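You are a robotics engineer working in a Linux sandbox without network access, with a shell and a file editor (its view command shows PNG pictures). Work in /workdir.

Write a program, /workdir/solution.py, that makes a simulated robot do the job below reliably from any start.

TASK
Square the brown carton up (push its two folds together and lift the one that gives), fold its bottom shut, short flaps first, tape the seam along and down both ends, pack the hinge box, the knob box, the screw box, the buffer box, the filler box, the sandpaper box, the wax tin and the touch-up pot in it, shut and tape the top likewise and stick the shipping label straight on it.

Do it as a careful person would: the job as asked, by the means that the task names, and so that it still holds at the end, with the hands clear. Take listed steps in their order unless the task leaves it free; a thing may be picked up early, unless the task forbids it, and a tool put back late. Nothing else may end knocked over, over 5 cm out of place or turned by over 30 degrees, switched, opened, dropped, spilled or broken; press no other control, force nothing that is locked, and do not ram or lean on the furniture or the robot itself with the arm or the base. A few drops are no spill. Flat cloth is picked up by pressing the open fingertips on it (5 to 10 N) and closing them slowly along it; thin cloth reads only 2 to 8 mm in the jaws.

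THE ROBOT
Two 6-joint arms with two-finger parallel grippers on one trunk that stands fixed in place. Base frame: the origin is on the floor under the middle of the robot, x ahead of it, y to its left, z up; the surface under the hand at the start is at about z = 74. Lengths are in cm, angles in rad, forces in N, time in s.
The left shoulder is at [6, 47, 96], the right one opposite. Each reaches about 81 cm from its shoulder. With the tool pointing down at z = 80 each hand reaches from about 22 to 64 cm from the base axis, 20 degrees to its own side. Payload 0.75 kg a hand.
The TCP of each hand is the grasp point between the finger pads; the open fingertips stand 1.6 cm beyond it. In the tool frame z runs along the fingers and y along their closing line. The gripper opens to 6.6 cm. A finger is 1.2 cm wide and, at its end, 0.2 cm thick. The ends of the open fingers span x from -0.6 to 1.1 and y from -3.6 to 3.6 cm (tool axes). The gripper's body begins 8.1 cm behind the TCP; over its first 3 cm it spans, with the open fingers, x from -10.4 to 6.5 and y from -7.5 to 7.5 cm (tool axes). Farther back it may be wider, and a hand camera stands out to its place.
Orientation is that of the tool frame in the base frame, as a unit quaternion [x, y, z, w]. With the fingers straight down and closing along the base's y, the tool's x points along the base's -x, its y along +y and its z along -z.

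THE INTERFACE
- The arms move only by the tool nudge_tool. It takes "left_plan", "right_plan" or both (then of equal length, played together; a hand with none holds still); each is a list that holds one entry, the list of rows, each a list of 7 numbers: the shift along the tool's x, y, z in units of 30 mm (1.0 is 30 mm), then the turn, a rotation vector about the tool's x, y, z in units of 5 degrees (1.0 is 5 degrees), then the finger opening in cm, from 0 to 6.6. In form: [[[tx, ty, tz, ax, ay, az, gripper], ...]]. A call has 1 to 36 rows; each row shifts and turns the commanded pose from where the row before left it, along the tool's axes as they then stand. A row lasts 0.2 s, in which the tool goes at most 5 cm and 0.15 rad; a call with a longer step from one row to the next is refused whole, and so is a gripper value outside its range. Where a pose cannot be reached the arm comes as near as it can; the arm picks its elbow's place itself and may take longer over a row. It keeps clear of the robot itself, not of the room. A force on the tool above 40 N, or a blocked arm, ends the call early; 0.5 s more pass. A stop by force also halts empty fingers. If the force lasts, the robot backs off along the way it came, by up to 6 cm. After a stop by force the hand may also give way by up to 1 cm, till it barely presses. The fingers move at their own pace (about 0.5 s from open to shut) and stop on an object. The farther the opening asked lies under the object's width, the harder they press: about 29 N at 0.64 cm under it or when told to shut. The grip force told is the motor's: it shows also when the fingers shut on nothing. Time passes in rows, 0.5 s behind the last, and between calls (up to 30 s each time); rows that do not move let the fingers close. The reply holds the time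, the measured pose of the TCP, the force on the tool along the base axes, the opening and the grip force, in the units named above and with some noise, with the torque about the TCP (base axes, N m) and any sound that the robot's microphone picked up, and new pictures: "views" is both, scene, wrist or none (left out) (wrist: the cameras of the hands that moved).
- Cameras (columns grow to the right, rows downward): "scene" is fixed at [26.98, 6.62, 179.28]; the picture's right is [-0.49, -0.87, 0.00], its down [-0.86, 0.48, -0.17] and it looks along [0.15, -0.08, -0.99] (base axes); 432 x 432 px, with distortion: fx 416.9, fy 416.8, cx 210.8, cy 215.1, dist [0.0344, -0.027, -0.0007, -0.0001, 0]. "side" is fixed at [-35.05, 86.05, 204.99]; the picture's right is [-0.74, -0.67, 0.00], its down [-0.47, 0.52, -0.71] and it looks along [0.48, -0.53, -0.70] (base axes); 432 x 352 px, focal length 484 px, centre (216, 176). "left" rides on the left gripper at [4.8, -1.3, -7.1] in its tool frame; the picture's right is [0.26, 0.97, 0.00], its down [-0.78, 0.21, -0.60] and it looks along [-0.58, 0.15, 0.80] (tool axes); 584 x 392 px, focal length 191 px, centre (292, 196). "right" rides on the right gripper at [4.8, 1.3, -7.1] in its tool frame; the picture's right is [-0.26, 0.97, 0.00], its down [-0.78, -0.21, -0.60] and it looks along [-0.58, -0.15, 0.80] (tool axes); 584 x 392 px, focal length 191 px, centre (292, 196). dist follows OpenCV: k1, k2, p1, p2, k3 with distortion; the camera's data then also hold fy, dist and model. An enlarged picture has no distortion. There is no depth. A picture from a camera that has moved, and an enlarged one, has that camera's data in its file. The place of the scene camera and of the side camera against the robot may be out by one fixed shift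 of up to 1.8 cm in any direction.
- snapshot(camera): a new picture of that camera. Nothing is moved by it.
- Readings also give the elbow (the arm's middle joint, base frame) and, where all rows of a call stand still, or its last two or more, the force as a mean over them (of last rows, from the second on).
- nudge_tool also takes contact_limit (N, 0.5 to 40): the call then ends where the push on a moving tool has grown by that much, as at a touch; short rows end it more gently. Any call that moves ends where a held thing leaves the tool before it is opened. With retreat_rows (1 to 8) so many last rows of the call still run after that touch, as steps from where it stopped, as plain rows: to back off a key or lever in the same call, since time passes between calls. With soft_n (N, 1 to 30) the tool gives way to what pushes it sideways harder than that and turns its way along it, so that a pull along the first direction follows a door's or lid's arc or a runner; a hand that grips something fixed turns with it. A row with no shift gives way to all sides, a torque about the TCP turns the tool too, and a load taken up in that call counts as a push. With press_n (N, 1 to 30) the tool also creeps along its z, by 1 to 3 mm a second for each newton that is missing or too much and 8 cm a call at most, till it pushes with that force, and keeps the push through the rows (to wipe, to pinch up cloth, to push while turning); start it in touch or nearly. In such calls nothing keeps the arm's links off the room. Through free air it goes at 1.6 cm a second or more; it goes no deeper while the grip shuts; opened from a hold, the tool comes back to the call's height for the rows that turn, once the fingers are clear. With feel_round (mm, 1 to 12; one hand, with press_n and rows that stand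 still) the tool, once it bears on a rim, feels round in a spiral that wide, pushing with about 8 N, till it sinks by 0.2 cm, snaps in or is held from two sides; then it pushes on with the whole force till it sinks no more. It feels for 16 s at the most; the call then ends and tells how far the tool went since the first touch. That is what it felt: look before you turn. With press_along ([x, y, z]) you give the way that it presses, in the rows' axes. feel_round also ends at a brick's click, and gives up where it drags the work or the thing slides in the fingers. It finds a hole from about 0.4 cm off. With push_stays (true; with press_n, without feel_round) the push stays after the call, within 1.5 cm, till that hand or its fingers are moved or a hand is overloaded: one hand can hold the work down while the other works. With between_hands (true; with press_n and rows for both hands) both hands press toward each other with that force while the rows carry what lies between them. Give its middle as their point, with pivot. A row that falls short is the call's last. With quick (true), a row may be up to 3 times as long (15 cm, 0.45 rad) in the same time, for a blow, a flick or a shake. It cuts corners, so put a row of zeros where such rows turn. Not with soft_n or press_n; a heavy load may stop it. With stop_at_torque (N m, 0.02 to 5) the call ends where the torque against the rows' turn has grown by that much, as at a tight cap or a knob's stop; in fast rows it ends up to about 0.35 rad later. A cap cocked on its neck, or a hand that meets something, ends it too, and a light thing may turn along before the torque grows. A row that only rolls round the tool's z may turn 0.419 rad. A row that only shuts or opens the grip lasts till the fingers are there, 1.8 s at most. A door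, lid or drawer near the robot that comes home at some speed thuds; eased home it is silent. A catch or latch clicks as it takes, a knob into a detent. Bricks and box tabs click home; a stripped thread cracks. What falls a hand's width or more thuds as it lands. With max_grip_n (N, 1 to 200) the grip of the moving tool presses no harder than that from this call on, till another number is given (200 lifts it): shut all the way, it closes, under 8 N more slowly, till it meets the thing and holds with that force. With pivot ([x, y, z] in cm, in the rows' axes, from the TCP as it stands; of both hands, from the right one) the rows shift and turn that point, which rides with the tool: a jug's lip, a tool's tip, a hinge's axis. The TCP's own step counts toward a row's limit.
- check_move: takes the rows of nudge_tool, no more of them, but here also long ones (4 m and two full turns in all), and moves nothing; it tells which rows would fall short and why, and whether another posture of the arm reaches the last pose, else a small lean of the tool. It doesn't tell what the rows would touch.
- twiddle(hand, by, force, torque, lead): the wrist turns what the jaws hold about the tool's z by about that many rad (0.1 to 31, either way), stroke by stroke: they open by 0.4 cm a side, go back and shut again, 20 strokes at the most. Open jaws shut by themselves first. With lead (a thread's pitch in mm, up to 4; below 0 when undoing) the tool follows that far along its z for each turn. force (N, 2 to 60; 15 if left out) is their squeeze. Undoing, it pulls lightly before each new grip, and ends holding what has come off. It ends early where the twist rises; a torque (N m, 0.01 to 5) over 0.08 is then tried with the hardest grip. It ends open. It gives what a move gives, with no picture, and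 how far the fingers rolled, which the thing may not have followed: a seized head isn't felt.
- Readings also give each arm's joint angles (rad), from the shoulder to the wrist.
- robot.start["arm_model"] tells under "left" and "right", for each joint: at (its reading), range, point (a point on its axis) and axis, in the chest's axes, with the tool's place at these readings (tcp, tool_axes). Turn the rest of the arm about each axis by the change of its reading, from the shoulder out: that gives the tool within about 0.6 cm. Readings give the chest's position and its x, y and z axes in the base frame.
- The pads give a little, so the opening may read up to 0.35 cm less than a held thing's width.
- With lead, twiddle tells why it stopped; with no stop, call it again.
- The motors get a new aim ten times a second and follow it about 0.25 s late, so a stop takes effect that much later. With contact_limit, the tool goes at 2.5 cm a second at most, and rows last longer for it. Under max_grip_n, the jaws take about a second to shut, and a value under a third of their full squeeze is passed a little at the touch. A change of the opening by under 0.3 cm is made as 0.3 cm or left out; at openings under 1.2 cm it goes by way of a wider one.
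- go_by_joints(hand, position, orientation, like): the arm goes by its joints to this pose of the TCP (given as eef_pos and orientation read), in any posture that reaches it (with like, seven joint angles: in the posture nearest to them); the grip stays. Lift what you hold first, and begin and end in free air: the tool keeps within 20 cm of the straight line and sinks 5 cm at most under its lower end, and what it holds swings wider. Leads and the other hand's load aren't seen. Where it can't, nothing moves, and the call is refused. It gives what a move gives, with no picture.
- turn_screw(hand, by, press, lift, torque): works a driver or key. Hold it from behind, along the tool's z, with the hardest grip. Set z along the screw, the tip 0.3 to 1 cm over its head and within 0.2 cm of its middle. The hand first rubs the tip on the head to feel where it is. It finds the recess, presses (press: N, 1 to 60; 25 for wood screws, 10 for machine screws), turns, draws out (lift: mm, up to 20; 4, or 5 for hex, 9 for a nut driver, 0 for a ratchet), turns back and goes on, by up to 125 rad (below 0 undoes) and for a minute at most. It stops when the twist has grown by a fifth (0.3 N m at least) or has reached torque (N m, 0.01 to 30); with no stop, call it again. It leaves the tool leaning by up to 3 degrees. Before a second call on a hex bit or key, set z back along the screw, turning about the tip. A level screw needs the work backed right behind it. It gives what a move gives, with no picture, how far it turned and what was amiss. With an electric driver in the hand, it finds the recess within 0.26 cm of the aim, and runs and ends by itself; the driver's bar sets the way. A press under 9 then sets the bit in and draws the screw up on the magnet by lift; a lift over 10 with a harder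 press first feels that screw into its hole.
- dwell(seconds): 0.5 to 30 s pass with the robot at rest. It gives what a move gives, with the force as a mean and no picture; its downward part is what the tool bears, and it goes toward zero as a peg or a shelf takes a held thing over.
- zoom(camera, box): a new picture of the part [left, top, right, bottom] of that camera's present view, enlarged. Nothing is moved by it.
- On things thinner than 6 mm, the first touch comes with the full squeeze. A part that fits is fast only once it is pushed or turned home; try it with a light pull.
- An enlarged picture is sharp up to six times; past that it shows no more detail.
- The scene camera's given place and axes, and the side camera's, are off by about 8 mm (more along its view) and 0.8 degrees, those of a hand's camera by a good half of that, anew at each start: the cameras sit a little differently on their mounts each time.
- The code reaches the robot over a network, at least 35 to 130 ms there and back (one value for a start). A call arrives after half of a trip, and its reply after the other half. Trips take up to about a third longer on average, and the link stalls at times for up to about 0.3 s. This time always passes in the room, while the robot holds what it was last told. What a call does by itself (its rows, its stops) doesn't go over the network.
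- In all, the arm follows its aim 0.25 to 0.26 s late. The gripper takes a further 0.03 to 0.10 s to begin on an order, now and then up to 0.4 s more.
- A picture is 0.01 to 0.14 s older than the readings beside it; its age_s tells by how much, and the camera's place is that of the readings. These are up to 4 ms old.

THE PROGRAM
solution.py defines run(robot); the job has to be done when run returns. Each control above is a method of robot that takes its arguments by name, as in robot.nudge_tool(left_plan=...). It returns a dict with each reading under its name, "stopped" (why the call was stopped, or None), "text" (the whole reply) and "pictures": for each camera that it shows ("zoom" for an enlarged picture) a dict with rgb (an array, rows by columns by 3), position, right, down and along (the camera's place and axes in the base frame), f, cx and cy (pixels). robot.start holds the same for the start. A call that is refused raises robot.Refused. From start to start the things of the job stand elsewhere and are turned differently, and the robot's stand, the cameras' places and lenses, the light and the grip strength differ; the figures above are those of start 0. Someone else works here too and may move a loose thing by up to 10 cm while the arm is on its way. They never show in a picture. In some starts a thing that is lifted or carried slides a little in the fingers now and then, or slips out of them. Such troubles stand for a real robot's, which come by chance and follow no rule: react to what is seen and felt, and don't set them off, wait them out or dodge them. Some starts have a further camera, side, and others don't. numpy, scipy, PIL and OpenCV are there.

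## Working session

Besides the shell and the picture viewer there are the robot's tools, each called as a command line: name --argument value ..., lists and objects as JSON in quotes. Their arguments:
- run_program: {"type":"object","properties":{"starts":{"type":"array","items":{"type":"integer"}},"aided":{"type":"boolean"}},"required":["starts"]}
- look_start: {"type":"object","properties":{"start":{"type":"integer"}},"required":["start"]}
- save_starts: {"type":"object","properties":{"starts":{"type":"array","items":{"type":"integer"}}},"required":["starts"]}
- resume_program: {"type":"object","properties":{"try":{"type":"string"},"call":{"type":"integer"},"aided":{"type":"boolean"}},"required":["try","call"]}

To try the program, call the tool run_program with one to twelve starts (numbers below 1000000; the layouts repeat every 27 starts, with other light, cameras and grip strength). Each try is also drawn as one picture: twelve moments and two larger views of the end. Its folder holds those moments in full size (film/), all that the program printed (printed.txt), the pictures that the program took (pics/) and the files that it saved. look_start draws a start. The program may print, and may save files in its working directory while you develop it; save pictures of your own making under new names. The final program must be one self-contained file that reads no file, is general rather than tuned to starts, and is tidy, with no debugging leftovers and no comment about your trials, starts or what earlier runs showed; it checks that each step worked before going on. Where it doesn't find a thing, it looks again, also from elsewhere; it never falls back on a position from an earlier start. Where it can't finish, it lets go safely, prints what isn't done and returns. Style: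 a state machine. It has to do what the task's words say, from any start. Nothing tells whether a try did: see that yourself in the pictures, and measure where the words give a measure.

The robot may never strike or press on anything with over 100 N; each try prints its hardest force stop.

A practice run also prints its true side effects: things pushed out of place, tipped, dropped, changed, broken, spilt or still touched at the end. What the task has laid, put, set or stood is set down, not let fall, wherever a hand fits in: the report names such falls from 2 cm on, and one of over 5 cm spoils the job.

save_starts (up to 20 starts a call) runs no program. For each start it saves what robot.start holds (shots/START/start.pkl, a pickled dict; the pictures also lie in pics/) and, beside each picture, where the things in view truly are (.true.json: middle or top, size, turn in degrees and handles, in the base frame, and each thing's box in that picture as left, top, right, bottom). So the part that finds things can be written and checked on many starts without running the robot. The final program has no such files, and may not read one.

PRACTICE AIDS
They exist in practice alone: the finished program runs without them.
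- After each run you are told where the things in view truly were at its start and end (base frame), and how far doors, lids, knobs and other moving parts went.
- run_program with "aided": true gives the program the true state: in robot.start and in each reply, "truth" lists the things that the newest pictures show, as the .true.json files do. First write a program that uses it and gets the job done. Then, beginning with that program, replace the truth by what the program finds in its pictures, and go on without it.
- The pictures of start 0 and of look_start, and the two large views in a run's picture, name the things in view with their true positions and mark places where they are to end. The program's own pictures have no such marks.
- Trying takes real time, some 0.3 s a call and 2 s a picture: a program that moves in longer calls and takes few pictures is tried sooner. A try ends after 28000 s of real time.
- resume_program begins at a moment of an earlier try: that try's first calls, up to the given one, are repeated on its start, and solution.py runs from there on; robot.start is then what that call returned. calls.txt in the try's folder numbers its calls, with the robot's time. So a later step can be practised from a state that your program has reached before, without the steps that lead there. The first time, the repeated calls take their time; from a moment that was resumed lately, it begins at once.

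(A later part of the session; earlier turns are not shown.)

```bash
cd /workdir; cat src/e_job.py
```

```text
# ---------------------------------------------------------------- hands and eyes

FOUND = 0.35


class Worker:
    """Knows what stands where, looks again when needed, and moves the arms clear of it all."""

    def __init__(self, robot):
        self.robot, self.motion = robot, Motion(robot)
        self.arms = self.motion.arms
        self.blank, self.gun, self.label, self.items = Blank(), Gun(), Label(), make_items()
        self.on_bench = [self.blank, self.gun, self.label, *self.items.values()]
        self.fixed, self.packed = [STAND, MAST], {}
        self.carton = self.clutter = None

    def obstacles(self, *without):
        things = [thing for thing in (*self.on_bench, self.carton) if thing is not None and thing not in without]
        blocks = self.fixed + [block for thing in things for block in thing.blocks()]
        if self.carton not in without:
            blocks += [Block.around(name, self.carton.foot @ pose, self.items[name].shapes[0] * vec(0.6, 0.4, 0.7))
                       for name, pose in self.packed.items()]
        return blocks

    def go(self, **options):
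        stopped = self.motion.move(**options)
        if stopped:
            raise Trouble(stopped)

    def push(self, speed=1.0, **options):
        self.go(speed=speed, free=False, **options)

    def jaws(self, **openings):
        if self.motion.jaws(rows=4, **openings):
            self.motion.jaws(rows=3, **openings)

    def travel(self, hand, pose, grip=None, posture=0):
        """Goes to the pose by a free way."""
        arm, other = self.arms[hand], self.arms[LEFT if hand == RIGHT else RIGHT]
        arm.grip = arm.grip if grip is None else grip
        path = route(arm, postures(hand, pose)[0][posture], self.obstacles() + arm_blocks(other) + [BENCH_TOP])
        stopped = self.motion.trace({hand: path}, free=arm.load is None)
        if stopped:
            raise (NoWay if "out of reach" in stopped else Trouble)(stopped)
        if arm.load is None:
            self.motion.settle(hand, within=1.5, tries=1)

    def park(self, *hands):
        for hand in hands:
            if self.arms[hand].goal.gap(PARKED[hand])[0] > 1:
                self.travel(hand, PARKED[hand], OPEN)

    def draw_back(self, hand):
        """Takes the hand out of a tight place by the freest short way."""
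        arm, obstacles = self.arms[hand], self.obstacles() + [BENCH_TOP]

        def room(pose):
            q = inverse(hand, pose, arm.q)
            return clearance(arm_points(hand, q, arm.grip, arm.load), obstacles) + min(slack(q), (q[2] - 45) / 4, 0)

        for _ in range(3):
            here = arm.pose
            if room(here) < 2.5:
                ways = [here.ahead(-back) + up * EZ + inward * unit(shoulder(hand) - here.p)
                        for back, up, inward in ((0, 6, 0), (3, 4, 0), (5, 1, 0), (0, 5, 2.5))]
                self.motion.move(**{hand: max(ways, key=lambda pose: room(pose) + room(here.toward(pose, 0.5)))}, speed=1.5, free=False)

    def snap(self, hand):
        return View(self.arms[hand], self.robot.snapshot(camera=hand)["pictures"][hand])

    def see(self, *hands):
        """New views of these hands' cameras; follows up loose things that have left their places."""
        views = [self.snap(hand) for hand in hands]
        for thing in self.on_bench:
            middle = thing.pose @ (thing.mark + patch(-1, 1, -1, 1))
            if any((view.colour_at(middle) == BENCH).mean() > 0.7 for view in views):
                self.search(thing, views, thing.pose.p)
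        return views

    def look_at(self, hand, target, eyes):
        other = self.arms[LEFT if hand == RIGHT else RIGHT]
        merit, pose = vantage(self.arms[hand], target, eyes, self.obstacles() + arm_blocks(other) + [BENCH_TOP])
        if merit < 0:
            return []
        try:
            self.travel(hand, pose, OPEN)
        except NoWay:
            return []
        return self.see(hand)

    def search(self, thing, views, near=None):
        others = [other for other in self.on_bench if other.pose and other not in (thing, self.blank) and thing is not self.blank]
        pose, match = find_thing(views, thing, others, near)
        if match > FOUND:
            thing.pose = pose
        return match > FOUND

    def follow(self, thing, views):
        """Measures the thing anew in these views; tells whether they show it near its place."""
        pose, match = refit(views, thing)
        if match > FOUND + 0.1 and pose.gap(thing.pose)[0] < 2.5:
            thing.pose = pose
            return True
        return self.search(thing, views, thing.pose.p)

    def locate(self, thing, views=()):
        """Finds the thing: in these views, else from above its last place, else all over the bench."""
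        views = list(views)
        if views and self.follow(thing, views):
            return
        free = [hand for hand in SIDE if self.arms[hand].load is None]
        target = thing.pose @ thing.mark
        for hand in sorted(free, key=lambda hand: np.linalg.norm(shoulder(hand) - target)):
            views += self.look_at(hand, target, eyes_above(hand, target, 32))
            self.park(hand)
            if self.follow(thing, views):
                return
        for hand, x, y in product(free, (35, 55), (35, 10, -15)):
            target = vec(x, -y * SIDE[hand], TABLE)
            views += self.look_at(hand, target, eyes_above(hand, target, 34))
            if y == -15:
                self.park(hand)
        if not self.search(thing, views):
            raise Trouble(f"the {thing.name} is nowhere to be seen")

    def view_carton(self, hands, leans):
        target = self.carton.points().mean(axis=0)
        views = []
        for hand, lean in product(hands, leans):
            home = heading(shoulder(hand) - target)
            views += self.look_at(hand, target, [target + rz(home + aside) @ ry(lean) @ EZ * distance
                                                 for aside in (-25, 0, 25) for distance in (34, 38)])
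        return views

    def measure_carton(self, *guesses, hands=tuple(SIDE), loose=(12, 12, 12, 12)):
        """Looks at the carton, which should be about like one of the guesses."""
        self.carton = guesses[0]
        views = self.view_carton(hands, (28, 52))
        found, match = fit_carton(views, guesses, loose)
        if match < 0.68:
            views += self.view_carton(hands, (40, 65))
            found, match = fit_carton(views, [near for guess in guesses for near in guess.around()], loose)
        if match < 0.58:
            raise Trouble("the carton does not look as it should")
        self.carton = found
        return views

    def holds(self, hand, least, most):
        return least < self.arms[hand].opening < most

    def bears_down(self, hand, cm=0.55):
        """Whether something holds the hand so far over its goal."""
        return (self.arms[hand].pose.p - self.arms[hand].goal.p)[2] > cm


class Taping:
    """Leads the gun's roller over the carton and presses the tape on centimetre by centimetre. It leaves the roll
    audibly, a length of 2 cm at a time, and only where the roller presses on the seam."""

    def __init__(self, worker):
        self.worker, self.top, self.heard, self.arm = worker, worker.carton.top, worker.motion.heard, worker.arms[RIGHT]
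        self.seat, self.hanging, self.skew = np.zeros(4), GUN_HANGING, 0
        self.aside, self.deeper, self.trim = 0.0, 0.0, 0.4 * EZ
        self.lengths, self.silent, self.misses, self.broken = 0, 2, 0, False

    def tool(self, point, lean):
        return gun_at(self.top, point + self.aside * EX + self.trim, lean, self.skew) @ self.hanging

    def lead(self, *way, speed=1.4):
        """Moves the roller through steps of point and lean."""
        self.heard.clear()
        self.worker.push(right=[self.tool(vec(*point), lean) for point, lean in way], speed=speed, spin=5)

    def watch(self):
        """Follows the gun as it swings in the fingers; tells whether the camera shows it there."""
        seat, match = fit_held_gun(self.worker.snap(RIGHT), self.seat)
        if match > 0.4:
            self.seat, self.hanging = seat, self.hanging.toward(held_gun(*seat[:3]).inv(), 0.8)
            self.arm.load = self.hanging.inv() @ GUN
        return match > 0.4

    def roller(self, gun):
        """Where the roller is in the carton's top frame, given the gun in the tool's frame."""
        return self.top.inv() @ self.arm.pose @ gun @ ROLLER

    def correct(self, point, share):
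        """Trims the commands by this share of what the roller is off the point."""
        self.trim = np.clip(self.trim + share * (point + self.aside * EX - self.roller(self.hanging.inv())), -2.2, 2.2)

    def press(self, stretch, cm):
        """Presses the roller on so far along the stretch; tells whether a length came off the roll."""
        part = cm / np.linalg.norm(stretch.last - stretch.first)
        point = stretch.first + (stretch.last - stretch.first) * part
        lean = np.interp(part, np.linspace(0, 1, len(stretch.leans)), stretch.leans)
        eased, pressed = point + 0.3 * stretch.normal, point - stretch.normal * stretch.depth * (1 + self.deeper)
        self.lead((eased, lean), (eased, lean), (pressed, lean), speed=1.5)
        self.correct(point, 0.5 * (stretch.normal == 0))
        self.watch()
        if self.heard["snap"]:
            self.broken |= 1 < self.lengths < FAR_END.lengths
            self.lengths *= self.lengths > 1
        self.lengths += bool(self.heard["rip"])
        self.silent = 0 if self.heard["rip"] else self.silent + 1
        return self.silent == 0

    def seek(self, stretch, cm):
        """Presses harder and to both sides till the tape sticks."""
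        aside, deeper = self.aside, self.deeper
        for shift, more in stretch.retries:
            self.aside, self.deeper = aside + shift, max(deeper, more)
            if self.press(stretch, cm):
                self.misses = 0
                return True
        self.aside, self.deeper, self.silent, self.misses = aside, deeper, 0, self.misses + 1
        if self.misses > 2 and stretch is not FAR_END:
            raise Trouble("the tape does not stick")
        return False

    def at_end(self):
        """Whether the tape is as far down the far wall as it should go."""
        return self.lengths >= FAR_END.lengths or self.roller(held_gun(*self.seat))[2] < -4.7

    def lay(self, stretch, halfway=None):
        """Tapes the stretch, going back where a length is overdue; returns how many lengths it has laid there."""
        length, cm, before, self.deeper = round(np.linalg.norm(stretch.last - stretch.first)), 0, self.lengths, 0
        self.lead((stretch.first + 1.2 * stretch.normal, stretch.leans[0]))
        self.correct(stretch.first + 1.2 * stretch.normal, 0.7)
        while cm <= length:
            if halfway and cm > length / 2:
                halfway = halfway()
            if not self.press(stretch, cm) and self.silent > 2:
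                back = max(cm - 1, 0)
                cm = back if self.seek(stretch, back) else cm
            if stretch is FAR_END and cm and self.at_end():
                break
            cm += 1
        else:
            if self.lengths < stretch.lengths and self.silent:
                self.seek(stretch, length + 0.4)
        return self.lengths - before

    def tear_off(self):
        """Tips the blade onto the tape till it parts."""
        for lean in (50, 43, 36, 29, 22):
            self.lead(((0.5, 12.4, -2.8), lean), speed=0.8)
            if self.heard["snap"]:
                return


# ---------------------------------------------------------------- the job

STEPS = ("squaring the carton", "shutting the bottom", "taping the bottom", "turning the carton over",
         "packing", "shutting the top", "taping the top", "labelling")


class Job(Worker):
    """The state machine: each state is a method that does one step, checks it and names the next state."""

    def __init__(self, robot):
        super().__init__(robot)
        self.work = self.packing = self.gun_home = self.taken = self.label_style = None
        self.filled, self.moved, self.lost, self.passes, self.balked = set(), set(), [], Counter(), Counter()
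        self.undone = list(STEPS)

    def step(self, name):
        return name.format("top" if self.carton.stance == UPRIGHT else "bottom")

    def tick(self, name):
        self.undone = [step for step in self.undone if step != self.step(name)]

    def untick(self, name):
        self.undone = [step for step in STEPS if step in self.undone or step == self.step(name)]

    def survey(self):
        """Calibrates the arms by their cameras and finds everything on the bench."""
        views = []
        for rise, aside in ((0, 0), (4, 10), (8, -10)):
            for poses in SURVEY:
                goals = {hand: postures(hand, Pose(pose.p + rise * EZ, rz(aside * SIDE[hand]) @ pose.R))[0][0]
                         for hand, pose in zip(SIDE, poses)}
                self.motion.swing(**goals, views="wrist")
                views += [View(arm, self.motion.reply["pictures"][hand]) for hand, arm in self.arms.items()]
            calibration = Calibration(views)
            missing = [thing.name for thing in self.on_bench if not self.search(thing, views)]
            if calibration.agreeing > 300 and not missing:
                calibration.lower(np.median([seeming_rise(views, item) for item in self.items.values()]))
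                missing = [thing.name for thing in self.on_bench if not self.follow(thing, views)]
                if not missing:
                    break
        else:
            raise Trouble("the cameras do not show " + (", ".join(missing) or "enough"))
        self.clutter = Clutter(views, self.on_bench)
        self.fixed.append(self.clutter)
        self.choose_workplace()
        return "clear"

    def choose_workplace(self):
        """The carton is taped and packed where both arms reach best, as far as the bench's edge allows."""
        edge = 35 - self.clutter.margin(np.array([(35, -6, TABLE)]))[0]
        ahead = np.clip(edge - 23.5, 0, 3)
        self.work, self.packing = on_table(35.3 + ahead, -9, 56), on_table(33 + ahead / 6, -5 + ahead / 3, 8)
        self.gun_home = self.gun.pose

    def clear(self):
        """Sets aside the goods that are in the way and slides the flat carton to where there is room to square it."""
        busy = needed_room(self.work, self.packing)
        goods = [item for item in self.items.values() if clearance(busy, item.blocks()) > 0.9]
        plan = plan_squaring(self.blank.pose, 0, self.obstacles(self.blank, *self.items.values()), goods, True)[1]
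        self.make_room(plan.room())
        if plan.blank.gap(self.blank.pose)[0] < 1.5:
            return "open_up"
        hand, (first, last) = plan_sliding(self.blank.pose, plan.blank, self.obstacles(self.blank))
        self.park(LEFT if hand == RIGHT else RIGHT)
        self.travel(hand, first + 7 * EZ, 5)
< truncated lines 317-617 >
...gun by its handle, lightly at first, so that it swings till it hangs against the hand."""
        arm, planned = self.arms[RIGHT], self.gun.pose
        grip = plan_gun_grip(planned, self.gun_home, self.obstacles(self.gun))
        self.travel(RIGHT, planned @ grip + 13 * EZ, 5)
        self.locate(self.gun, self.see(RIGHT))
        if max(self.gun.pose.gap(planned)[0] - 2, self.gun.pose.gap(planned)[1] - 8) > 0:
            return "fetch_gun"
        grasp = self.gun.pose @ grip
        self.travel(RIGHT, grasp + 6 * EZ, 5)
        self.motion.settle(RIGHT)
        self.go(right=grasp, speed=1.2)
        self.motion.jaws(rows=7, right=0, max_grip_n=14)
        if not self.holds(RIGHT, 1.6, 3):
            raise Trouble("the fingers missed the tape gun")
        self.on_bench.remove(self.gun)
        self.taken = self.gun, RIGHT, self.gun_home @ grip
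        arm.load = GUN_HANGING.inv() @ GUN
        self.push(right=[grasp + self.gun.pose.R @ vec(-4, 0, up) for up in (12, 18)], speed=1.2)
        self.motion.jaws(rows=4, right=0, max_grip_n=200)
        return "tape"

    def tape(self):
        """Rolls the tape up one end wall, along the seam and down the other, and tears it off on the blade."""
        top, left, gun = self.carton.top, self.arms[LEFT], Taping(self)
        self.travel(RIGHT, gun.tool(vec(0, -9, 9), 5))
        if not gun.watch() or abs(gun.seat[2]) > 11:
            return "return_gun"
        self.travel(LEFT, seam_holder(top, 10), OPEN)
        self.push(left=seam_holder(top, -1.8))
        self.travel(RIGHT, gun.tool(vec(0, -16.5, 0), -20))
        near = gun.lay(NEAR_END)
        gun.lead(((0, -14.8, -0.5), -18), ((0, -14.5, 3.3), -10))

        def make_way():
            self.go(left=[left.goal + 5 * EZ, left.goal + top.R @ vec(3.5, 2, 7), long_pusher(top, LEFT, 90, 3, 3)])
            self.push(left=long_pusher(top, LEFT, 90, -2.8, 3))

        gun.lay(SEAM, make_way)
        gun.skew = plan_skew(top, gun.hanging)
        gun.lead(((0.2, 11.5, 2.8), 22), ((0.4, 14.8, 2.5), 50))
        far = gun.lay(FAR_END)
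        self.passes[self.carton.stance] += 1
        if near and far and not gun.broken and gun.lengths >= FAR_END.lengths - self.passes[self.carton.stance]:
            self.tick("taping the {}")
        self.carton = self.carton.folded(90, 90, 90, 90)
        gun.tear_off()
        gun.lead(((0, 16, -3.5), 25), ((0, 16, 4), 20))
        self.push(left=[left.goal + 5 * EZ, left.goal + vec(-3, 16, 14)], right=[gun.tool(vec(0, 8, 6), 10)], speed=3)
        return "return_gun"

    def return_gun(self):
        """Lays the gun back; it turns level again as it comes down."""
        self.park(LEFT)
        grasp = self.taken[2]
        self.travel(RIGHT, grasp + 17 * EZ)
        self.push(right=[grasp + 11.5 * EZ, grasp])
        self.arms[RIGHT].load = self.taken = None
        self.jaws(right=5)
        self.gun.pose = self.gun_home
        self.on_bench.append(self.gun)
        self.push(right=grasp + 13 * EZ, speed=2.5)
        self.locate(self.gun, self.see(RIGHT))
        return "check_seam"

    def check_seam(self):
        self.measure_carton(self.carton.folded(90, 90, 88, 88), self.carton.folded(90, 90, 50, 50), loose=(0, 0, 12, 12))
        if min(self.carton.flaps[2:]) < 62:
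            self.untick("taping the {}")
        if self.step("taping the {}") in self.undone:
            return self.next_fold()
        self.carton = self.carton.folded(90, 90, 90, 90)
        return "turn_over" if self.carton.stance == BOTTOM_UP else "take_label"

    def turn_over(self):
        """Squeezes the carton between both hands, turns it upright and sets it down for packing."""
        self.make_room()
        left, right = self.arms.values()
        bottom, goal, middle, out = self.carton.top @ Pose(R=ry(180)), self.packing, Pose((0, 0, 6.5)), -0.9

        def carry(*steps, **options):
            nonlocal out
            way = [squeezers(pose, out, *style) for pose, *style in steps]
            self.push(**{hand: [poses[hand] for poses in way] for hand in SIDE}, **options)
            strain = np.linalg.norm(left.tip - right.tip) - np.linalg.norm(left.goal.ahead(TIP).p - right.goal.ahead(TIP).p)
            out += np.clip((self.squeeze() - 18) / 60 + (strain - 2.1) / 4, -0.4, 0.4)

        for hand, pose in squeezers(bottom, 4, 1).items():
            self.travel(hand, pose + 8 * EZ, 5)
        self.go(**squeezers(bottom, 1.8, 1))
        self.motion.settle(LEFT, RIGHT)
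        for _ in range(2):
            carry((bottom, 1), speed=0.8)
        lifted = bottom @ middle + 1.8 * EZ
        swung = Pose((*goal.p[:2], lifted.p[2]), goal.R @ ry(180))
        high = Pose((*goal.p[:2], TABLE + 20), swung.R)
        carry((lifted @ middle.inv(), 1))
        for parts in np.linspace(0.1, 1, 10).reshape(2, -1):
            carry(*[(lifted.toward(swung, part) @ middle.inv(), 1 - part) for part in parts], speed=1.5, spin=5)
        carry((high @ middle.inv(),), speed=1.5)
        self.carton = Carton(UPRIGHT, *goal.p[:2], heading(goal.R[:, 0]))
        for angles in np.arange(10, 181, 10).reshape(2, -1):
            carry(*[(high @ Pose(R=ry(angle)) @ middle.inv(),) for angle in angles], speed=3)
        carry((goal + 6.5 * EZ,), speed=1.5)
        for parts in np.linspace(1 / 6, 1, 6).reshape(2, -1):
            carry(*[(goal + (6.5 - 4.5 * part) * EZ, 0, part) for part in parts], speed=1.5, spin=4)
        sag = (left.pose.p - left.goal.p + right.pose.p - right.goal.p) / 2
        carry((goal + (0.3 * EZ - sag), 0, 1), speed=0.8)
        self.push(**squeezers(goal, 1.8, 0, 1), speed=0.8)
        self.go(**squeezers(goal + 12 * EZ, 7, 0, 1))
        self.measure_carton(self.carton)
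        self.tick("turning the carton over")
        return "pack"

    def squeeze(self):
        left, right = self.arms.values()
        return (left.force - right.force) @ unit(left.tip - right.tip) / 2

    def vacancies(self):
        """The free slots, hardest to reach first, each with the items that it can take now and their places."""
        free = [slot for slot in SLOTS if slot not in self.filled]
        spare_ends = sum(slot.end != 0 for slot in free) - sum(name not in self.packed for name in LONG_FLATS)
        for slot in [slot for slot in free if not slot.base] or free:
            for item in (self.items[name] for name in slot.names if name not in self.packed):
                if slot.base:
                    x, y, _ = self.packed[slot.base].p - slot.x * EX
                    place = 0.95 * slot.x + np.clip(x, -1.5, 1.5), np.clip(y, -1.2, 1.2), FLOOR + self.items[slot.base].height
                    yield slot, item, place
                elif item.name not in SHORT_FLATS or spare_ends:
                    yield slot, item, (slot.x, slot.end * (11.1 - item.length / 2), FLOOR)

    def pack(self):
        """Packs the next item that can be taken and stowed well, or makes one easier to take."""
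        if len(self.packed) == len(self.items):
            self.tick("packing")
            self.measure_carton(self.carton)
            return "fold_short"
        plans, picks = [], {}
        for slot, item, place in self.vacancies():
            obstacles = self.obstacles(item)
            picks[item] = picks[item] if item in picks else pick_options(item, obstacles)
            merit, pick, style = plan_packing(item, picks[item], self.carton.foot, place, obstacles)
            plans.append((merit - 2 * self.balked[item.name, slot], pick, style, item, slot, place))
            if plans[-1][0] > 2.5:
                break
        merit, pick, style, item, slot, place = max(plans, key=lambda plan: plan[0])
        fresh = set(picks) - self.moved
        if merit < 0.5 and fresh or pick is None:
            self.moved.add(self.set_aside(fresh or picks))
        elif self.pick(item, *pick):
            self.balked[item.name, slot] += 1
            self.stow(item, pick, place, style)
            self.filled.add(slot)
            self.check_stowed(item, pick.hand)
        return "pack"

    def stow(self, item, pick, place, style):
        hand, foot = pick.hand, self.carton.foot
        over, inside, release = way_into(foot, hand, place, in_slot(foot, item, place, *style) @ item_grip(item, pick.pitch))
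        self.travel(hand, over)
        self.push(**{hand: inside}, speed=2)
        if self.arms[hand].pose.gap(self.arms[hand].goal)[0] > 1.6:
            self.push(**{hand: over}, speed=2)
            raise Trouble(f"the {item.name} does not go in")
        self.motion.settle(hand)
        self.lower(hand, release + 0.3 * EZ)
        self.let_go(item, hand, 1.2)
        item.pose = foot @ Pose(place, rz(90))
        self.packed[item.name] = foot.inv() @ item.pose
        self.push(**{hand: [inside, over]}, speed=2)

    def check_stowed(self, item, hand):
        """Looks where the item has come to stand; if that is far from its place, the carton may have shifted."""
        pose, match = refit(self.see(hand), item)
        if match < FOUND or pose.gap(item.pose)[0] > 1.8:
            self.measure_carton(self.carton)
        if match > FOUND:
            self.packed[item.name] = self.carton.foot.inv() @ pose

    def take_label(self):
        """Pinches the label's free end and lifts it off the feeder."""
        self.park(LEFT)
        target = self.label.pose @ self.label.mark
        self.locate(self.label, self.look_at(RIGHT, target, eyes_above(RIGHT, target, 20)))
        feeder = self.label.blocks()[:1]
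        swing, pitch, facing = plan_label(self.label.pose, self.carton.top, self.obstacles(self.label, self.carton) + feeder,
                                          self.carton.blocks())[1]
        sheet = self.label.pose + FEEDER_HIGH * EZ
        pinch, back = label_tool(sheet, swing, pitch), sheet.R @ rz(swing) @ -EX
        self.travel(RIGHT, pinch + 3.5 * back + 6 * EZ, 2.5, 1)
        self.go(right=pinch + 3.5 * back, speed=2)
        self.motion.settle(RIGHT)
        self.go(right=pinch, speed=1)
        self.jaws(right=0)
        self.push(right=pinch + 1.5 * EZ, speed=0.6)
        self.push(right=[pinch + back + 5 * EZ, pinch + 4 * back + 12 * EZ], speed=1.2)
        self.on_bench.remove(self.label)
        self.fixed += feeder
        self.label_style = swing, facing
        return "lay_label"

    def lay_label(self):
        """Lowers the label's drooping far end onto the top, lays the rest after it and draws the fingers off."""
        swing, facing = self.label_style

        def tool(*step):
            return label_tool(label_place(self.carton.top, facing), swing, *step)

        self.arms[RIGHT].load = label_tool(Pose(), swing, 0).inv() @ patch(-LABEL_LONG, LABEL_LONG, -LABEL_WIDE, LABEL_WIDE)
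        self.travel(RIGHT, tool(*LABEL_OVER), posture=1)
        self.arms[RIGHT].load = None
        self.motion.settle(RIGHT)
        self.see(RIGHT)
        self.push(right=[tool(*step) for step in LABEL_WAY[:2]], speed=1.2)
        self.push(right=[tool(*step) for step in LABEL_WAY[2:]], speed=0.6, spin=3)
        self.arms[RIGHT].grip = 1.4
        self.motion.move(right=[tool(25, 1.1)] * 3, free=False)
        self.push(right=tool(*LABEL_OFF[0]), speed=0.5)
        self.push(right=[tool(*step) for step in LABEL_OFF[1:]], speed=1.5)
        return "press_label"

    def press_label(self):
        """Presses the label down from end to end and looks that it lies straight."""
        top = self.carton.top
        sheet = self.find_laid_label()
        self.park(LEFT)
        dabs = [sheet @ tip_at((x, 0, 0), axes(-EZ, sheet.R.T @ top.R @ -EX)) for x in (4, 0, -4)]
        self.travel(RIGHT, dabs[0] + 5 * EZ, 2.6)
        for dab in dabs:
            self.go(right=dab + 1.5 * EZ, speed=2)
            self.push(right=[dab + -1.1 * EZ] * 3, speed=0.8)
            self.push(right=dab + 1.5 * EZ)
        self.go(right=dabs[-1] + 8 * EZ)
        if abs(wrap(heading((top.inv() @ self.find_laid_label()).R[:, 1]), 90)) > 10:
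            raise Trouble("the label lies askew")
        self.tick("labelling")
        return "finish"

    def find_laid_label(self):
        laid, target = Label(), self.carton.top @ vec(3, 0, 0)
        laid.pose = label_place(self.carton.top, 1) + -FEEDER_HIGH * EZ
        pose, match = refit(self.look_at(LEFT, target, eyes_above(LEFT, target, 26)), laid)
        if match < FOUND:
            self.on_bench.append(self.label)
            self.label_style = None
            raise Trouble("the label is not on the carton")
        return pose + FEEDER_HIGH * EZ

    def finish(self):
        self.park(RIGHT, LEFT)
        return "done"

    def holder(self):
        """The hand that holds something, if any; notes a thing that has slipped out as lost."""
        if self.taken:
            thing, hand, _ = self.taken
            if self.holds(hand, 1.2, OPEN):
                return hand
            thing.pose = on_table(*self.arms[hand].tip[:2], thing.yaw)
            self.arms[hand].load = self.taken = None
            self.on_bench.append(thing)
            self.lost.append(thing)
        return None

    def unhand(self):
        """Lays back what a hand still holds and takes both hands clear."""
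        holder = self.holder()
        free = [hand for hand in SIDE if hand != holder]
        self.jaws(**{hand: np.clip(round(self.arms[hand].opening + 1.2, 1), 3, OPEN) for hand in free}, max_grip_n=200)
        for hand in SIDE:
            self.draw_back(hand)
        self.park(*free)
        if self.holder():
            thing, holder, grasp = self.taken
            if thing is self.gun:
                self.return_gun()
            else:
                self.put_down(thing, holder, grasp, thing.pose)
        self.park(*SIDE)

    def recover(self):
        """After trouble: frees the hands and finds out anew where things are."""
        if self.clutter is None:
            return "survey"
        self.unhand()
        while self.lost:
            self.locate(self.lost[0])
            self.lost.pop(0)
        if self.carton is not None:
            return "assess"
        self.locate(self.blank)
        return "clear"

    def give_up(self):
        """Lets go safely."""
        if self.clutter is not None:
            self.unhand()
        return "done"


MOST_VISITS = {"survey": 2, "clear": 12, "pack": 40, "assess": 16, "recover": 14, "fold_short": 8, "give_up": 3}


def run(robot):
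    job, state, visits = Job(robot), "survey", Counter()
    while state != "done":
        visits[state] += 1
        if visits[state] > MOST_VISITS.get(state, 6):
            state = "done" if state == "give_up" else "give_up"
            continue
        try:
            state = getattr(job, state)()
        except (Trouble, robot.Refused) as trouble:
            print(f"{state}: {trouble}")
            state = state if state == "give_up" else "recover"
    print("Not done: " + ", ".join(job.undone) if job.undone else "The carton is packed, sealed and labelled.")
```

```bash
cd /workdir; sed -n 310,620p src/e_job.py
```

```text
        plan = plan_squaring(self.blank.pose, 0, self.obstacles(self.blank, *self.items.values()), goods, True)[1]
        self.make_room(plan.room())
        if plan.blank.gap(self.blank.pose)[0] < 1.5:
            return "open_up"
        hand, (first, last) = plan_sliding(self.blank.pose, plan.blank, self.obstacles(self.blank))
        self.park(LEFT if hand == RIGHT else RIGHT)
        self.travel(hand, first + 7 * EZ, 5)
        self.push(**{hand: [first + 2.5 * EZ, first, last, last + 3 * EZ]})
        self.blank.pose = plan.blank
        self.go(**{hand: last + 16 * EZ})
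        self.locate(self.blank, self.see(hand))
        return "clear"

    def make_room(self, *more):
        busy = np.vstack([needed_room(self.work, self.packing), *more])
        for _ in range(10):
            blocking = [item for item in self.items.values() if item in self.on_bench and clearance(busy, item.blocks()) < 0.9]
            if not blocking:
                return
            self.set_aside(blocking, *more)

    def set_aside(self, items, *busy):
        """Moves the one of these items that is best to take to a free place."""
        busy = np.vstack([needed_room(self.work, self.packing), *busy, self.gun_home @ patch(-22, 12, -12, 9),
                          self.label.pose @ patch(-20, 0, -7, 7)])
        if self.blank in self.on_bench:
            busy = np.vstack([busy, self.blank.pose @ patch(-16, 16, FOLD_C - 8, FOLD_A + 4)])
        plans = [(plan_setting_aside(item, busy, self.clutter, self.obstacles(item)), item) for item in items]
        (_, pick, place), item = max(plans, key=lambda plan: plan[0][0])
        if pick is None:
            self.drag(items)
        elif self.pick(item, *pick):
            self.put_down(item, pick.hand, place @ item_grip(item, pick.pitch), place)
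            return item

    def drag(self, items):
        """Draws one of these items, which no hand can take where they stand, into the open."""
        plans = [(*plan_dragging(item, self.obstacles(item)), item) for item in items]
        merit, hand, way, item = max(plans, key=lambda plan: plan[0])
        if merit < 0:
            raise Trouble(f"the {item.name} is out of reach")
        planned = item.pose
        if self.hover(item, hand, way[0], 2):
            before = item.pose
            above, first, last = (pose + (before.p - planned.p) for pose in way)
            self.push(**{hand: first + 1.5 * EZ}, speed=1.5)
            for depth in np.arange(0.7, 3.3, 0.5):
                self.push(**{hand: first + -depth * EZ}, speed=0.6)
                if self.bears_down(hand, 1.1):
                    break
            self.push(**{hand: last + -depth * EZ}, speed=0.8)
            item.pose += last.p - first.p
            self.push(**{hand: above + (last.p - first.p)}, speed=2)
            self.locate(item, self.see(hand))
            if item.pose.gap(before)[0] < 1:
                raise Trouble(f"the {item.name} does not slide")

    def hover(self, item, hand, pose, grip):
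        """Brings the hand over the item and measures it from there; tells whether it still stands as it did."""
        planned = item.pose
        self.park(LEFT if hand == RIGHT else RIGHT)
        self.travel(hand, pose, grip)
        self.motion.settle(hand)
        self.locate(item, self.see(hand))
        if item.round:
            item.pose = Pose(item.pose.p, planned.R)
        cm, degrees = item.pose.gap(planned)
        if cm > 1.5 or degrees > 10:
            return False
        if self.arms[hand].goal.gap(pose)[0] > 1:
            self.travel(hand, pose, grip)
            self.motion.settle(hand)
        return True

    def pick(self, item, hand, pitch, yaw, lean):
        """Takes the item up; tells False if it is not where the plan had it."""
        arm, grip, planned = self.arms[hand], item_grip(item, pitch, yaw, lean), item.pose
        if not self.hover(item, hand, planned @ grip + HOVER * EZ, wide_for(item, 2.2 + abs(wrap(yaw, 90)) / 20 * (not item.round))):
            return False
        grasp = item.pose @ grip
        self.go(**{hand: [grasp + 4.5 * EZ, grasp]}, speed=1.3)
        self.motion.settle(hand, tries=1)
        self.jaws(**{hand: 0})
        if not self.holds(hand, item.width - 0.9, max(item.width, item.length if item.length < 6 else 0) + 0.6):
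            raise Trouble(f"the fingers missed the {item.name}")
        self.on_bench.remove(item)
        self.taken = item, hand, grasp
        arm.load = item_grip(item, pitch).inv() @ item.shapes[0]
        self.push(**{hand: grasp + HOVER * EZ}, speed=1.5)
        return True

    def lower(self, hand, release):
        """Goes down to the release, or till the load stands, as it may have slid in the fingers."""
        self.push(**{hand: release + 3 * EZ}, speed=1.5)
        self.motion.move(**{hand: release}, speed=0.5, free=False, contact_limit=22)

    def let_go(self, item, hand, spare):
        if not self.holds(hand, item.width - 1.2, OPEN):
            raise Trouble(f"the {item.name} slipped out")
        self.arms[hand].load = self.taken = None
        self.jaws(**{hand: wide_for(item, spare)})

    def put_down(self, item, hand, release, place):
        self.travel(hand, release + HOVER * EZ)
        self.motion.settle(hand)
        self.lower(hand, release + 0.1 * EZ)
        self.let_go(item, hand, 2.2)
        item.pose = place
        self.on_bench.append(item)
        self.push(**{hand: release + HOVER * EZ}, speed=2)
        self.locate(item, self.see(hand))

    def meet_folds(self, plan):
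        self.travel(RIGHT, plan.lead_way()[0], 0)
        self.travel(LEFT, plan.stop_way()[0], 0)
        self.motion.settle(LEFT, RIGHT)

    def feel_bench(self, poses):
        """Lowers the fingertips at these poses till the bench holds them back; returns their heights."""
        self.push(**{hand: pose + 2 * EZ for hand, pose in poses.items()}, speed=1.5)
        sinking = dict(poses)
        for depth in (0.1, 0.4, 0.7):
            self.push(**{hand: pose + -depth * EZ for hand, pose in sinking.items()}, speed=0.5)
            sinking = {hand: pose for hand, pose in sinking.items()
                       if self.arms[hand].force[2] + 30 * (self.arms[hand].pose.p - self.arms[hand].goal.p)[2] < 24}
            if not sinking:
                break
        return {hand: self.arms[hand].tip[2] for hand in poses}

    def open_up(self):
        """Pushes the flat carton's two folds together and lifts the right one, which gives."""
        planned = self.blank.pose
        plan = plan_squaring(planned, 0, self.obstacles(self.blank))[1]
        self.meet_folds(plan)
        self.locate(self.blank, self.see(LEFT, RIGHT))
        if max(self.blank.pose.gap(planned)[0] - 1.5, self.blank.pose.gap(planned)[1] - 4) > 0:
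            return "clear"
        plan.blank = self.blank.pose
        beside = {LEFT: plan.stop_way()[1], RIGHT: plan.lead_way()[1]}
        bench = self.feel_bench(beside)
        for lower, higher in ((0, 0), (0, 0.12), (0.1, -0.1), (-0.1, 0.05), (0.15, 0.2)):
            if self.gives(plan, {LEFT: bench[LEFT] + plan.CREASES[LEFT] - lower, RIGHT: bench[RIGHT] + plan.CREASES[RIGHT] + higher}):
                self.on_bench.remove(self.blank)
                return self.bend(plan, 30)
        self.push(**{hand: pose + 7 * EZ for hand, pose in beside.items()}, speed=2)
        raise Trouble("the flat carton does not give")

    def gives(self, plan, heights):
        """Squeezes the folds with the fingertips at these heights and lifts; lets go again unless the folds come closer."""
        left, right = self.arms.values()
        plan.heights = {hand: height - TABLE for hand, height in heights.items()}
        for out in (1.3, 0.9, 0.6, 0.3, 0):
            self.push(left=plan.stop(0, out), right=plan.lead(0, out))
            for hand, arm in self.arms.items():
                plan.heights[hand] += 0.7 * (heights[hand] - arm.tip[2]) * (out < 1)
        plan.squeeze = force = 0
        while force < 19 and plan.squeeze < 1.8:
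            plan.squeeze = min(plan.squeeze + np.clip((22 - force) / 22, 0.2, 0.7), 2)
            self.push(left=plan.stop(0), right=plan.lead(0), speed=0.5)
            force = self.squeeze()
        flat, angles = np.linalg.norm(left.tip - right.tip), np.r_[1:9, 9:31:3]
        if flat > FOLD_A - FOLD_C - 1.2 and force > 8:
            self.push(left=list(map(plan.stop, angles)), right=list(map(plan.lead, angles)), speed=1.5)
            if np.linalg.norm(left.tip - right.tip) < flat - 0.8:
                return True
            self.push(left=list(map(plan.stop, angles[::-2])), right=list(map(plan.lead, angles[::-2])), speed=2)
        self.push(left=plan.stop(0, 1.6), right=plan.lead(0, 1.6))
        return False

    def square(self):
        """Pushes the folds of a carton that gapes already further together."""
        angle = 87 - self.carton.shear
        blank = self.carton.foot @ Pose((0, 2 * WIDE * sind(self.carton.shear), 0))
        plan = plan_squaring(blank, angle, self.obstacles(self.carton, *self.items.values()), self.items.values())[1]
        self.make_room(plan.room())
        self.meet_folds(plan)
        plan.heights[LEFT] += self.feel_bench({LEFT: plan.stop_way()[1]})[LEFT] - TABLE
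        self.push(left=plan.stop(angle, 1.3), right=plan.lead_way()[1], speed=1.5)
        self.push(left=plan.stop(angle), right=plan.lead(angle), speed=0.6)
        return self.bend(plan, angle)

    def bend(self, plan, angle):
        """Leads the fold so far past square that the carton stays square. Once the left hand has made way, only
        the right one's push from above keeps the carton from sliding; without that push the fold is let down again."""
        left, right = self.arms.values()
        angles = np.linspace(angle, plan.STOPPED, 18)
        self.carton = plan.carton(85, plan.LAST)
        self.push(left=list(map(plan.stop, angles)), right=list(map(plan.lead, angles)), speed=1.5)
        while plan.start and plan.lower < 1.5 and not self.bears_down(RIGHT):
            plan.lower += 0.5
            self.push(right=plan.lead(plan.STOPPED))
        if not self.bears_down(RIGHT):
            plan.reached, self.carton = plan.STOPPED, plan.carton(35, plan.LAST)
            self.push(right=[*map(plan.lead, np.linspace(plan.STOPPED, 35, 10)), plan.lead(28, 2)], speed=2)
            self.push(left=left.goal + plan.blank.R @ vec(0, 3, 9), right=right.goal.ahead(-9), speed=2)
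            return "assess"
        self.push(left=[left.goal + plan.blank.R @ way for way in (vec(0, 1, 2), vec(0, 4, 9))], speed=2)
        self.park(LEFT)
        self.push(right=list(map(plan.lead, np.linspace(plan.STOPPED, plan.LAST, 14))), speed=1.5)
        self.robot.dwell(seconds=7)
        plan.reached = plan.LAST
        self.push(right=[*map(plan.lead, np.linspace(plan.LAST, 84, 12)), plan.lead(84).ahead(-7)], speed=1.5)
        return "assess"

    def likely_cartons(self):
        """How the carton may lie or stand, given what is done."""
        last = self.carton
        if "taping the bottom" in self.undone and last.stance == LYING:
            return [last.sheared(shear) for shear in (last.shear, 10, 45, 80)]
        if "turning the carton over" in self.undone and "taping the bottom" not in self.undone:
            return [last, Carton(BOTTOM_UP, *last.values[:3], 0, 90, 90, 90, 90), Carton(UPRIGHT, *last.values[:3])]
        standing = [last, *(last.folded(short, short, long, long) for short, long in ((0, 0), (88, 0), (88, 50), (88, 88)))]
        if "shutting the bottom" in self.undone:
            return standing + [Carton(LYING, *last.values[:2], yaw) for yaw in (0, 45)]
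        return standing

    def assess(self):
        """Looks how the carton lies or stands and picks the step that comes next."""
        self.measure_carton(*self.likely_cartons())
        carton, angle = self.carton, 90 - self.carton.shear
        if carton.stance == LYING:
            if angle > 76:
                self.tick("squaring the carton")
                return "stand"
            if angle > 13:
                return "square"
            self.blank.pose, self.carton = carton.foot @ Pose((0, 2 * WIDE * cosd(angle), 0)), None
            self.on_bench.append(self.blank)
            return "clear"
        if carton.stance == BOTTOM_UP and "taping the bottom" not in self.undone:
            return "turn_over"
        if carton.stance == UPRIGHT:
            self.tick("turning the carton over")
            if "packing" in self.undone:
                return "pack"
            if "taping the top" not in self.undone:
                return "take_label" if self.label_style is None else "press_label"
        return self.next_fold()

    def next_fold(self):
        flaps, (cm, degrees) = self.carton.flaps, self.carton.foot.gap(self.work @ Pose(R=rz(-2.5)))
        if max(flaps[2:]) < 25 and (min(flaps[:2]) < 45 or cm > 2.5 or degrees > 5):
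            return "fold_short"
        if min(flaps[2:]) < 33:
            return "fold_long"
        self.tick("shutting the {}")
        return "fetch_gun"

    def stand(self):
        """Stands the carton bottom up."""
        self.make_room()
        self.park(RIGHT)
        plan = plan_standing(self.carton, self.work, self.obstacles(self.carton))[1]
        near, grasp = plan.approach()
        self.travel(LEFT, near, 4)
        self.motion.settle(LEFT)
        self.go(left=grasp, speed=1.5)
        self.jaws(left=0)
        self.carton = plan.goal
        carry = plan.carry()
        self.push(left=carry[0], speed=1.5)
        self.push(left=carry[1:], speed=2, spin=5)
        self.push(left=[plan.goal.top @ plan.held, plan.goal.top @ plan.pinch + -0.2 * EZ])
        self.jaws(left=3)
        self.push(left=self.arms[LEFT].goal.ahead(-6), speed=2)
        self.measure_carton(Carton(BOTTOM_UP, *plan.goal.values[:3], plan.carton.shear))
        return self.next_fold()

    def fold_short(self):
        """Folds both short flaps far in and, holding by them, moves the carton to where it is taped."""
        carton = self.carton
        for hand in SIDE:
            self.travel(hand, short_pusher(carton, hand, -3, 15), 6.4)
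        self.go(**{hand: short_pusher(carton, hand, -2.5, 6) for hand in SIDE})
        self.push(**{hand: [short_pusher(carton, hand, *step, squared=ramp(k, 0, 6) * (hand == RIGHT))
                            for k, step in enumerate(SHORT_ARC)] for hand in SIDE})
        for arm in self.arms.values():
            arm.grip = 4.5
        self.push(**{hand: short_pusher(carton, hand, 2.6, -4.3, 4.5, hand == RIGHT) for hand in SIDE})
        self.jaws(left=0, right=0)
        stance, first = carton.stance, carton.top
        self.carton = goal = Carton(stance, *self.work.p[:2], heading(self.work.R[:, 0]), 0, 85, 85, 0, 0)
        lift = 0.8 * EZ * (stance == BOTTOM_UP)
        tops = [first.toward(goal.top, part) + lift * (part < 1) for part in np.linspace(0.1, 1, 10)]
        self.push(**{hand: [top @ first.inv() @ arm.goal for top in tops] for hand, arm in self.arms.items()}, spin=3)
        self.robot.dwell(seconds=15 if stance == UPRIGHT else 4)
        self.jaws(left=5, right=5)
        self.push(**{hand: [arm.goal + 4 * EZ, arm.goal + goal.top.R @ vec(0, -3 * SIDE[hand], 15)]
                     for hand, arm in self.arms.items()}, speed=2)
        self.measure_carton(goal, goal.folded(20, 85, 0, 0), goal.folded(85, 20, 0, 0))
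        return self.next_fold()

    def fold_long(self):
        """Creases both long flaps over the short ones."""
        top = self.carton.top
        first = dict(zip((RIGHT, LEFT), np.clip(self.carton.flaps[2:], -15, 40)))
        for hand in SIDE:
            self.travel(hand, long_pusher(top, hand, first[hand], 3, shift=(0, -9 * SIDE[hand], 5)), 6.4)
        self.go(**{hand: long_pusher(top, hand, first[hand], 1.5) for hand in SIDE})
        self.push(**{hand: [long_pusher(top, hand, angle) for angle in np.linspace(first[hand], 95, 8)] for hand in SIDE}, speed=1.2)
        self.robot.dwell(seconds=10)
        self.push(**{hand: [*(long_pusher(top, hand, angle) for angle in (75, 60, 45)),
                            long_pusher(top, hand, 40, 1, shift=(0, -7 * SIDE[hand], 5))] for hand in SIDE}, speed=2)
        self.measure_carton(self.carton.folded(88, 88, 50, 50), loose=(0, 0, 12, 12))
        return self.next_fold()

    def fetch_gun(self):
        """Takes the tape gun by its handle, lightly at first, so that it swings till it hangs against the hand."""
        arm, planned = self.arms[RIGHT], self.gun.pose
        grip = plan_gun_grip(planned, self.gun_home, self.obstacles(self.gun))
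        self.travel(RIGHT, planned @ grip + 13 * EZ, 5)
```

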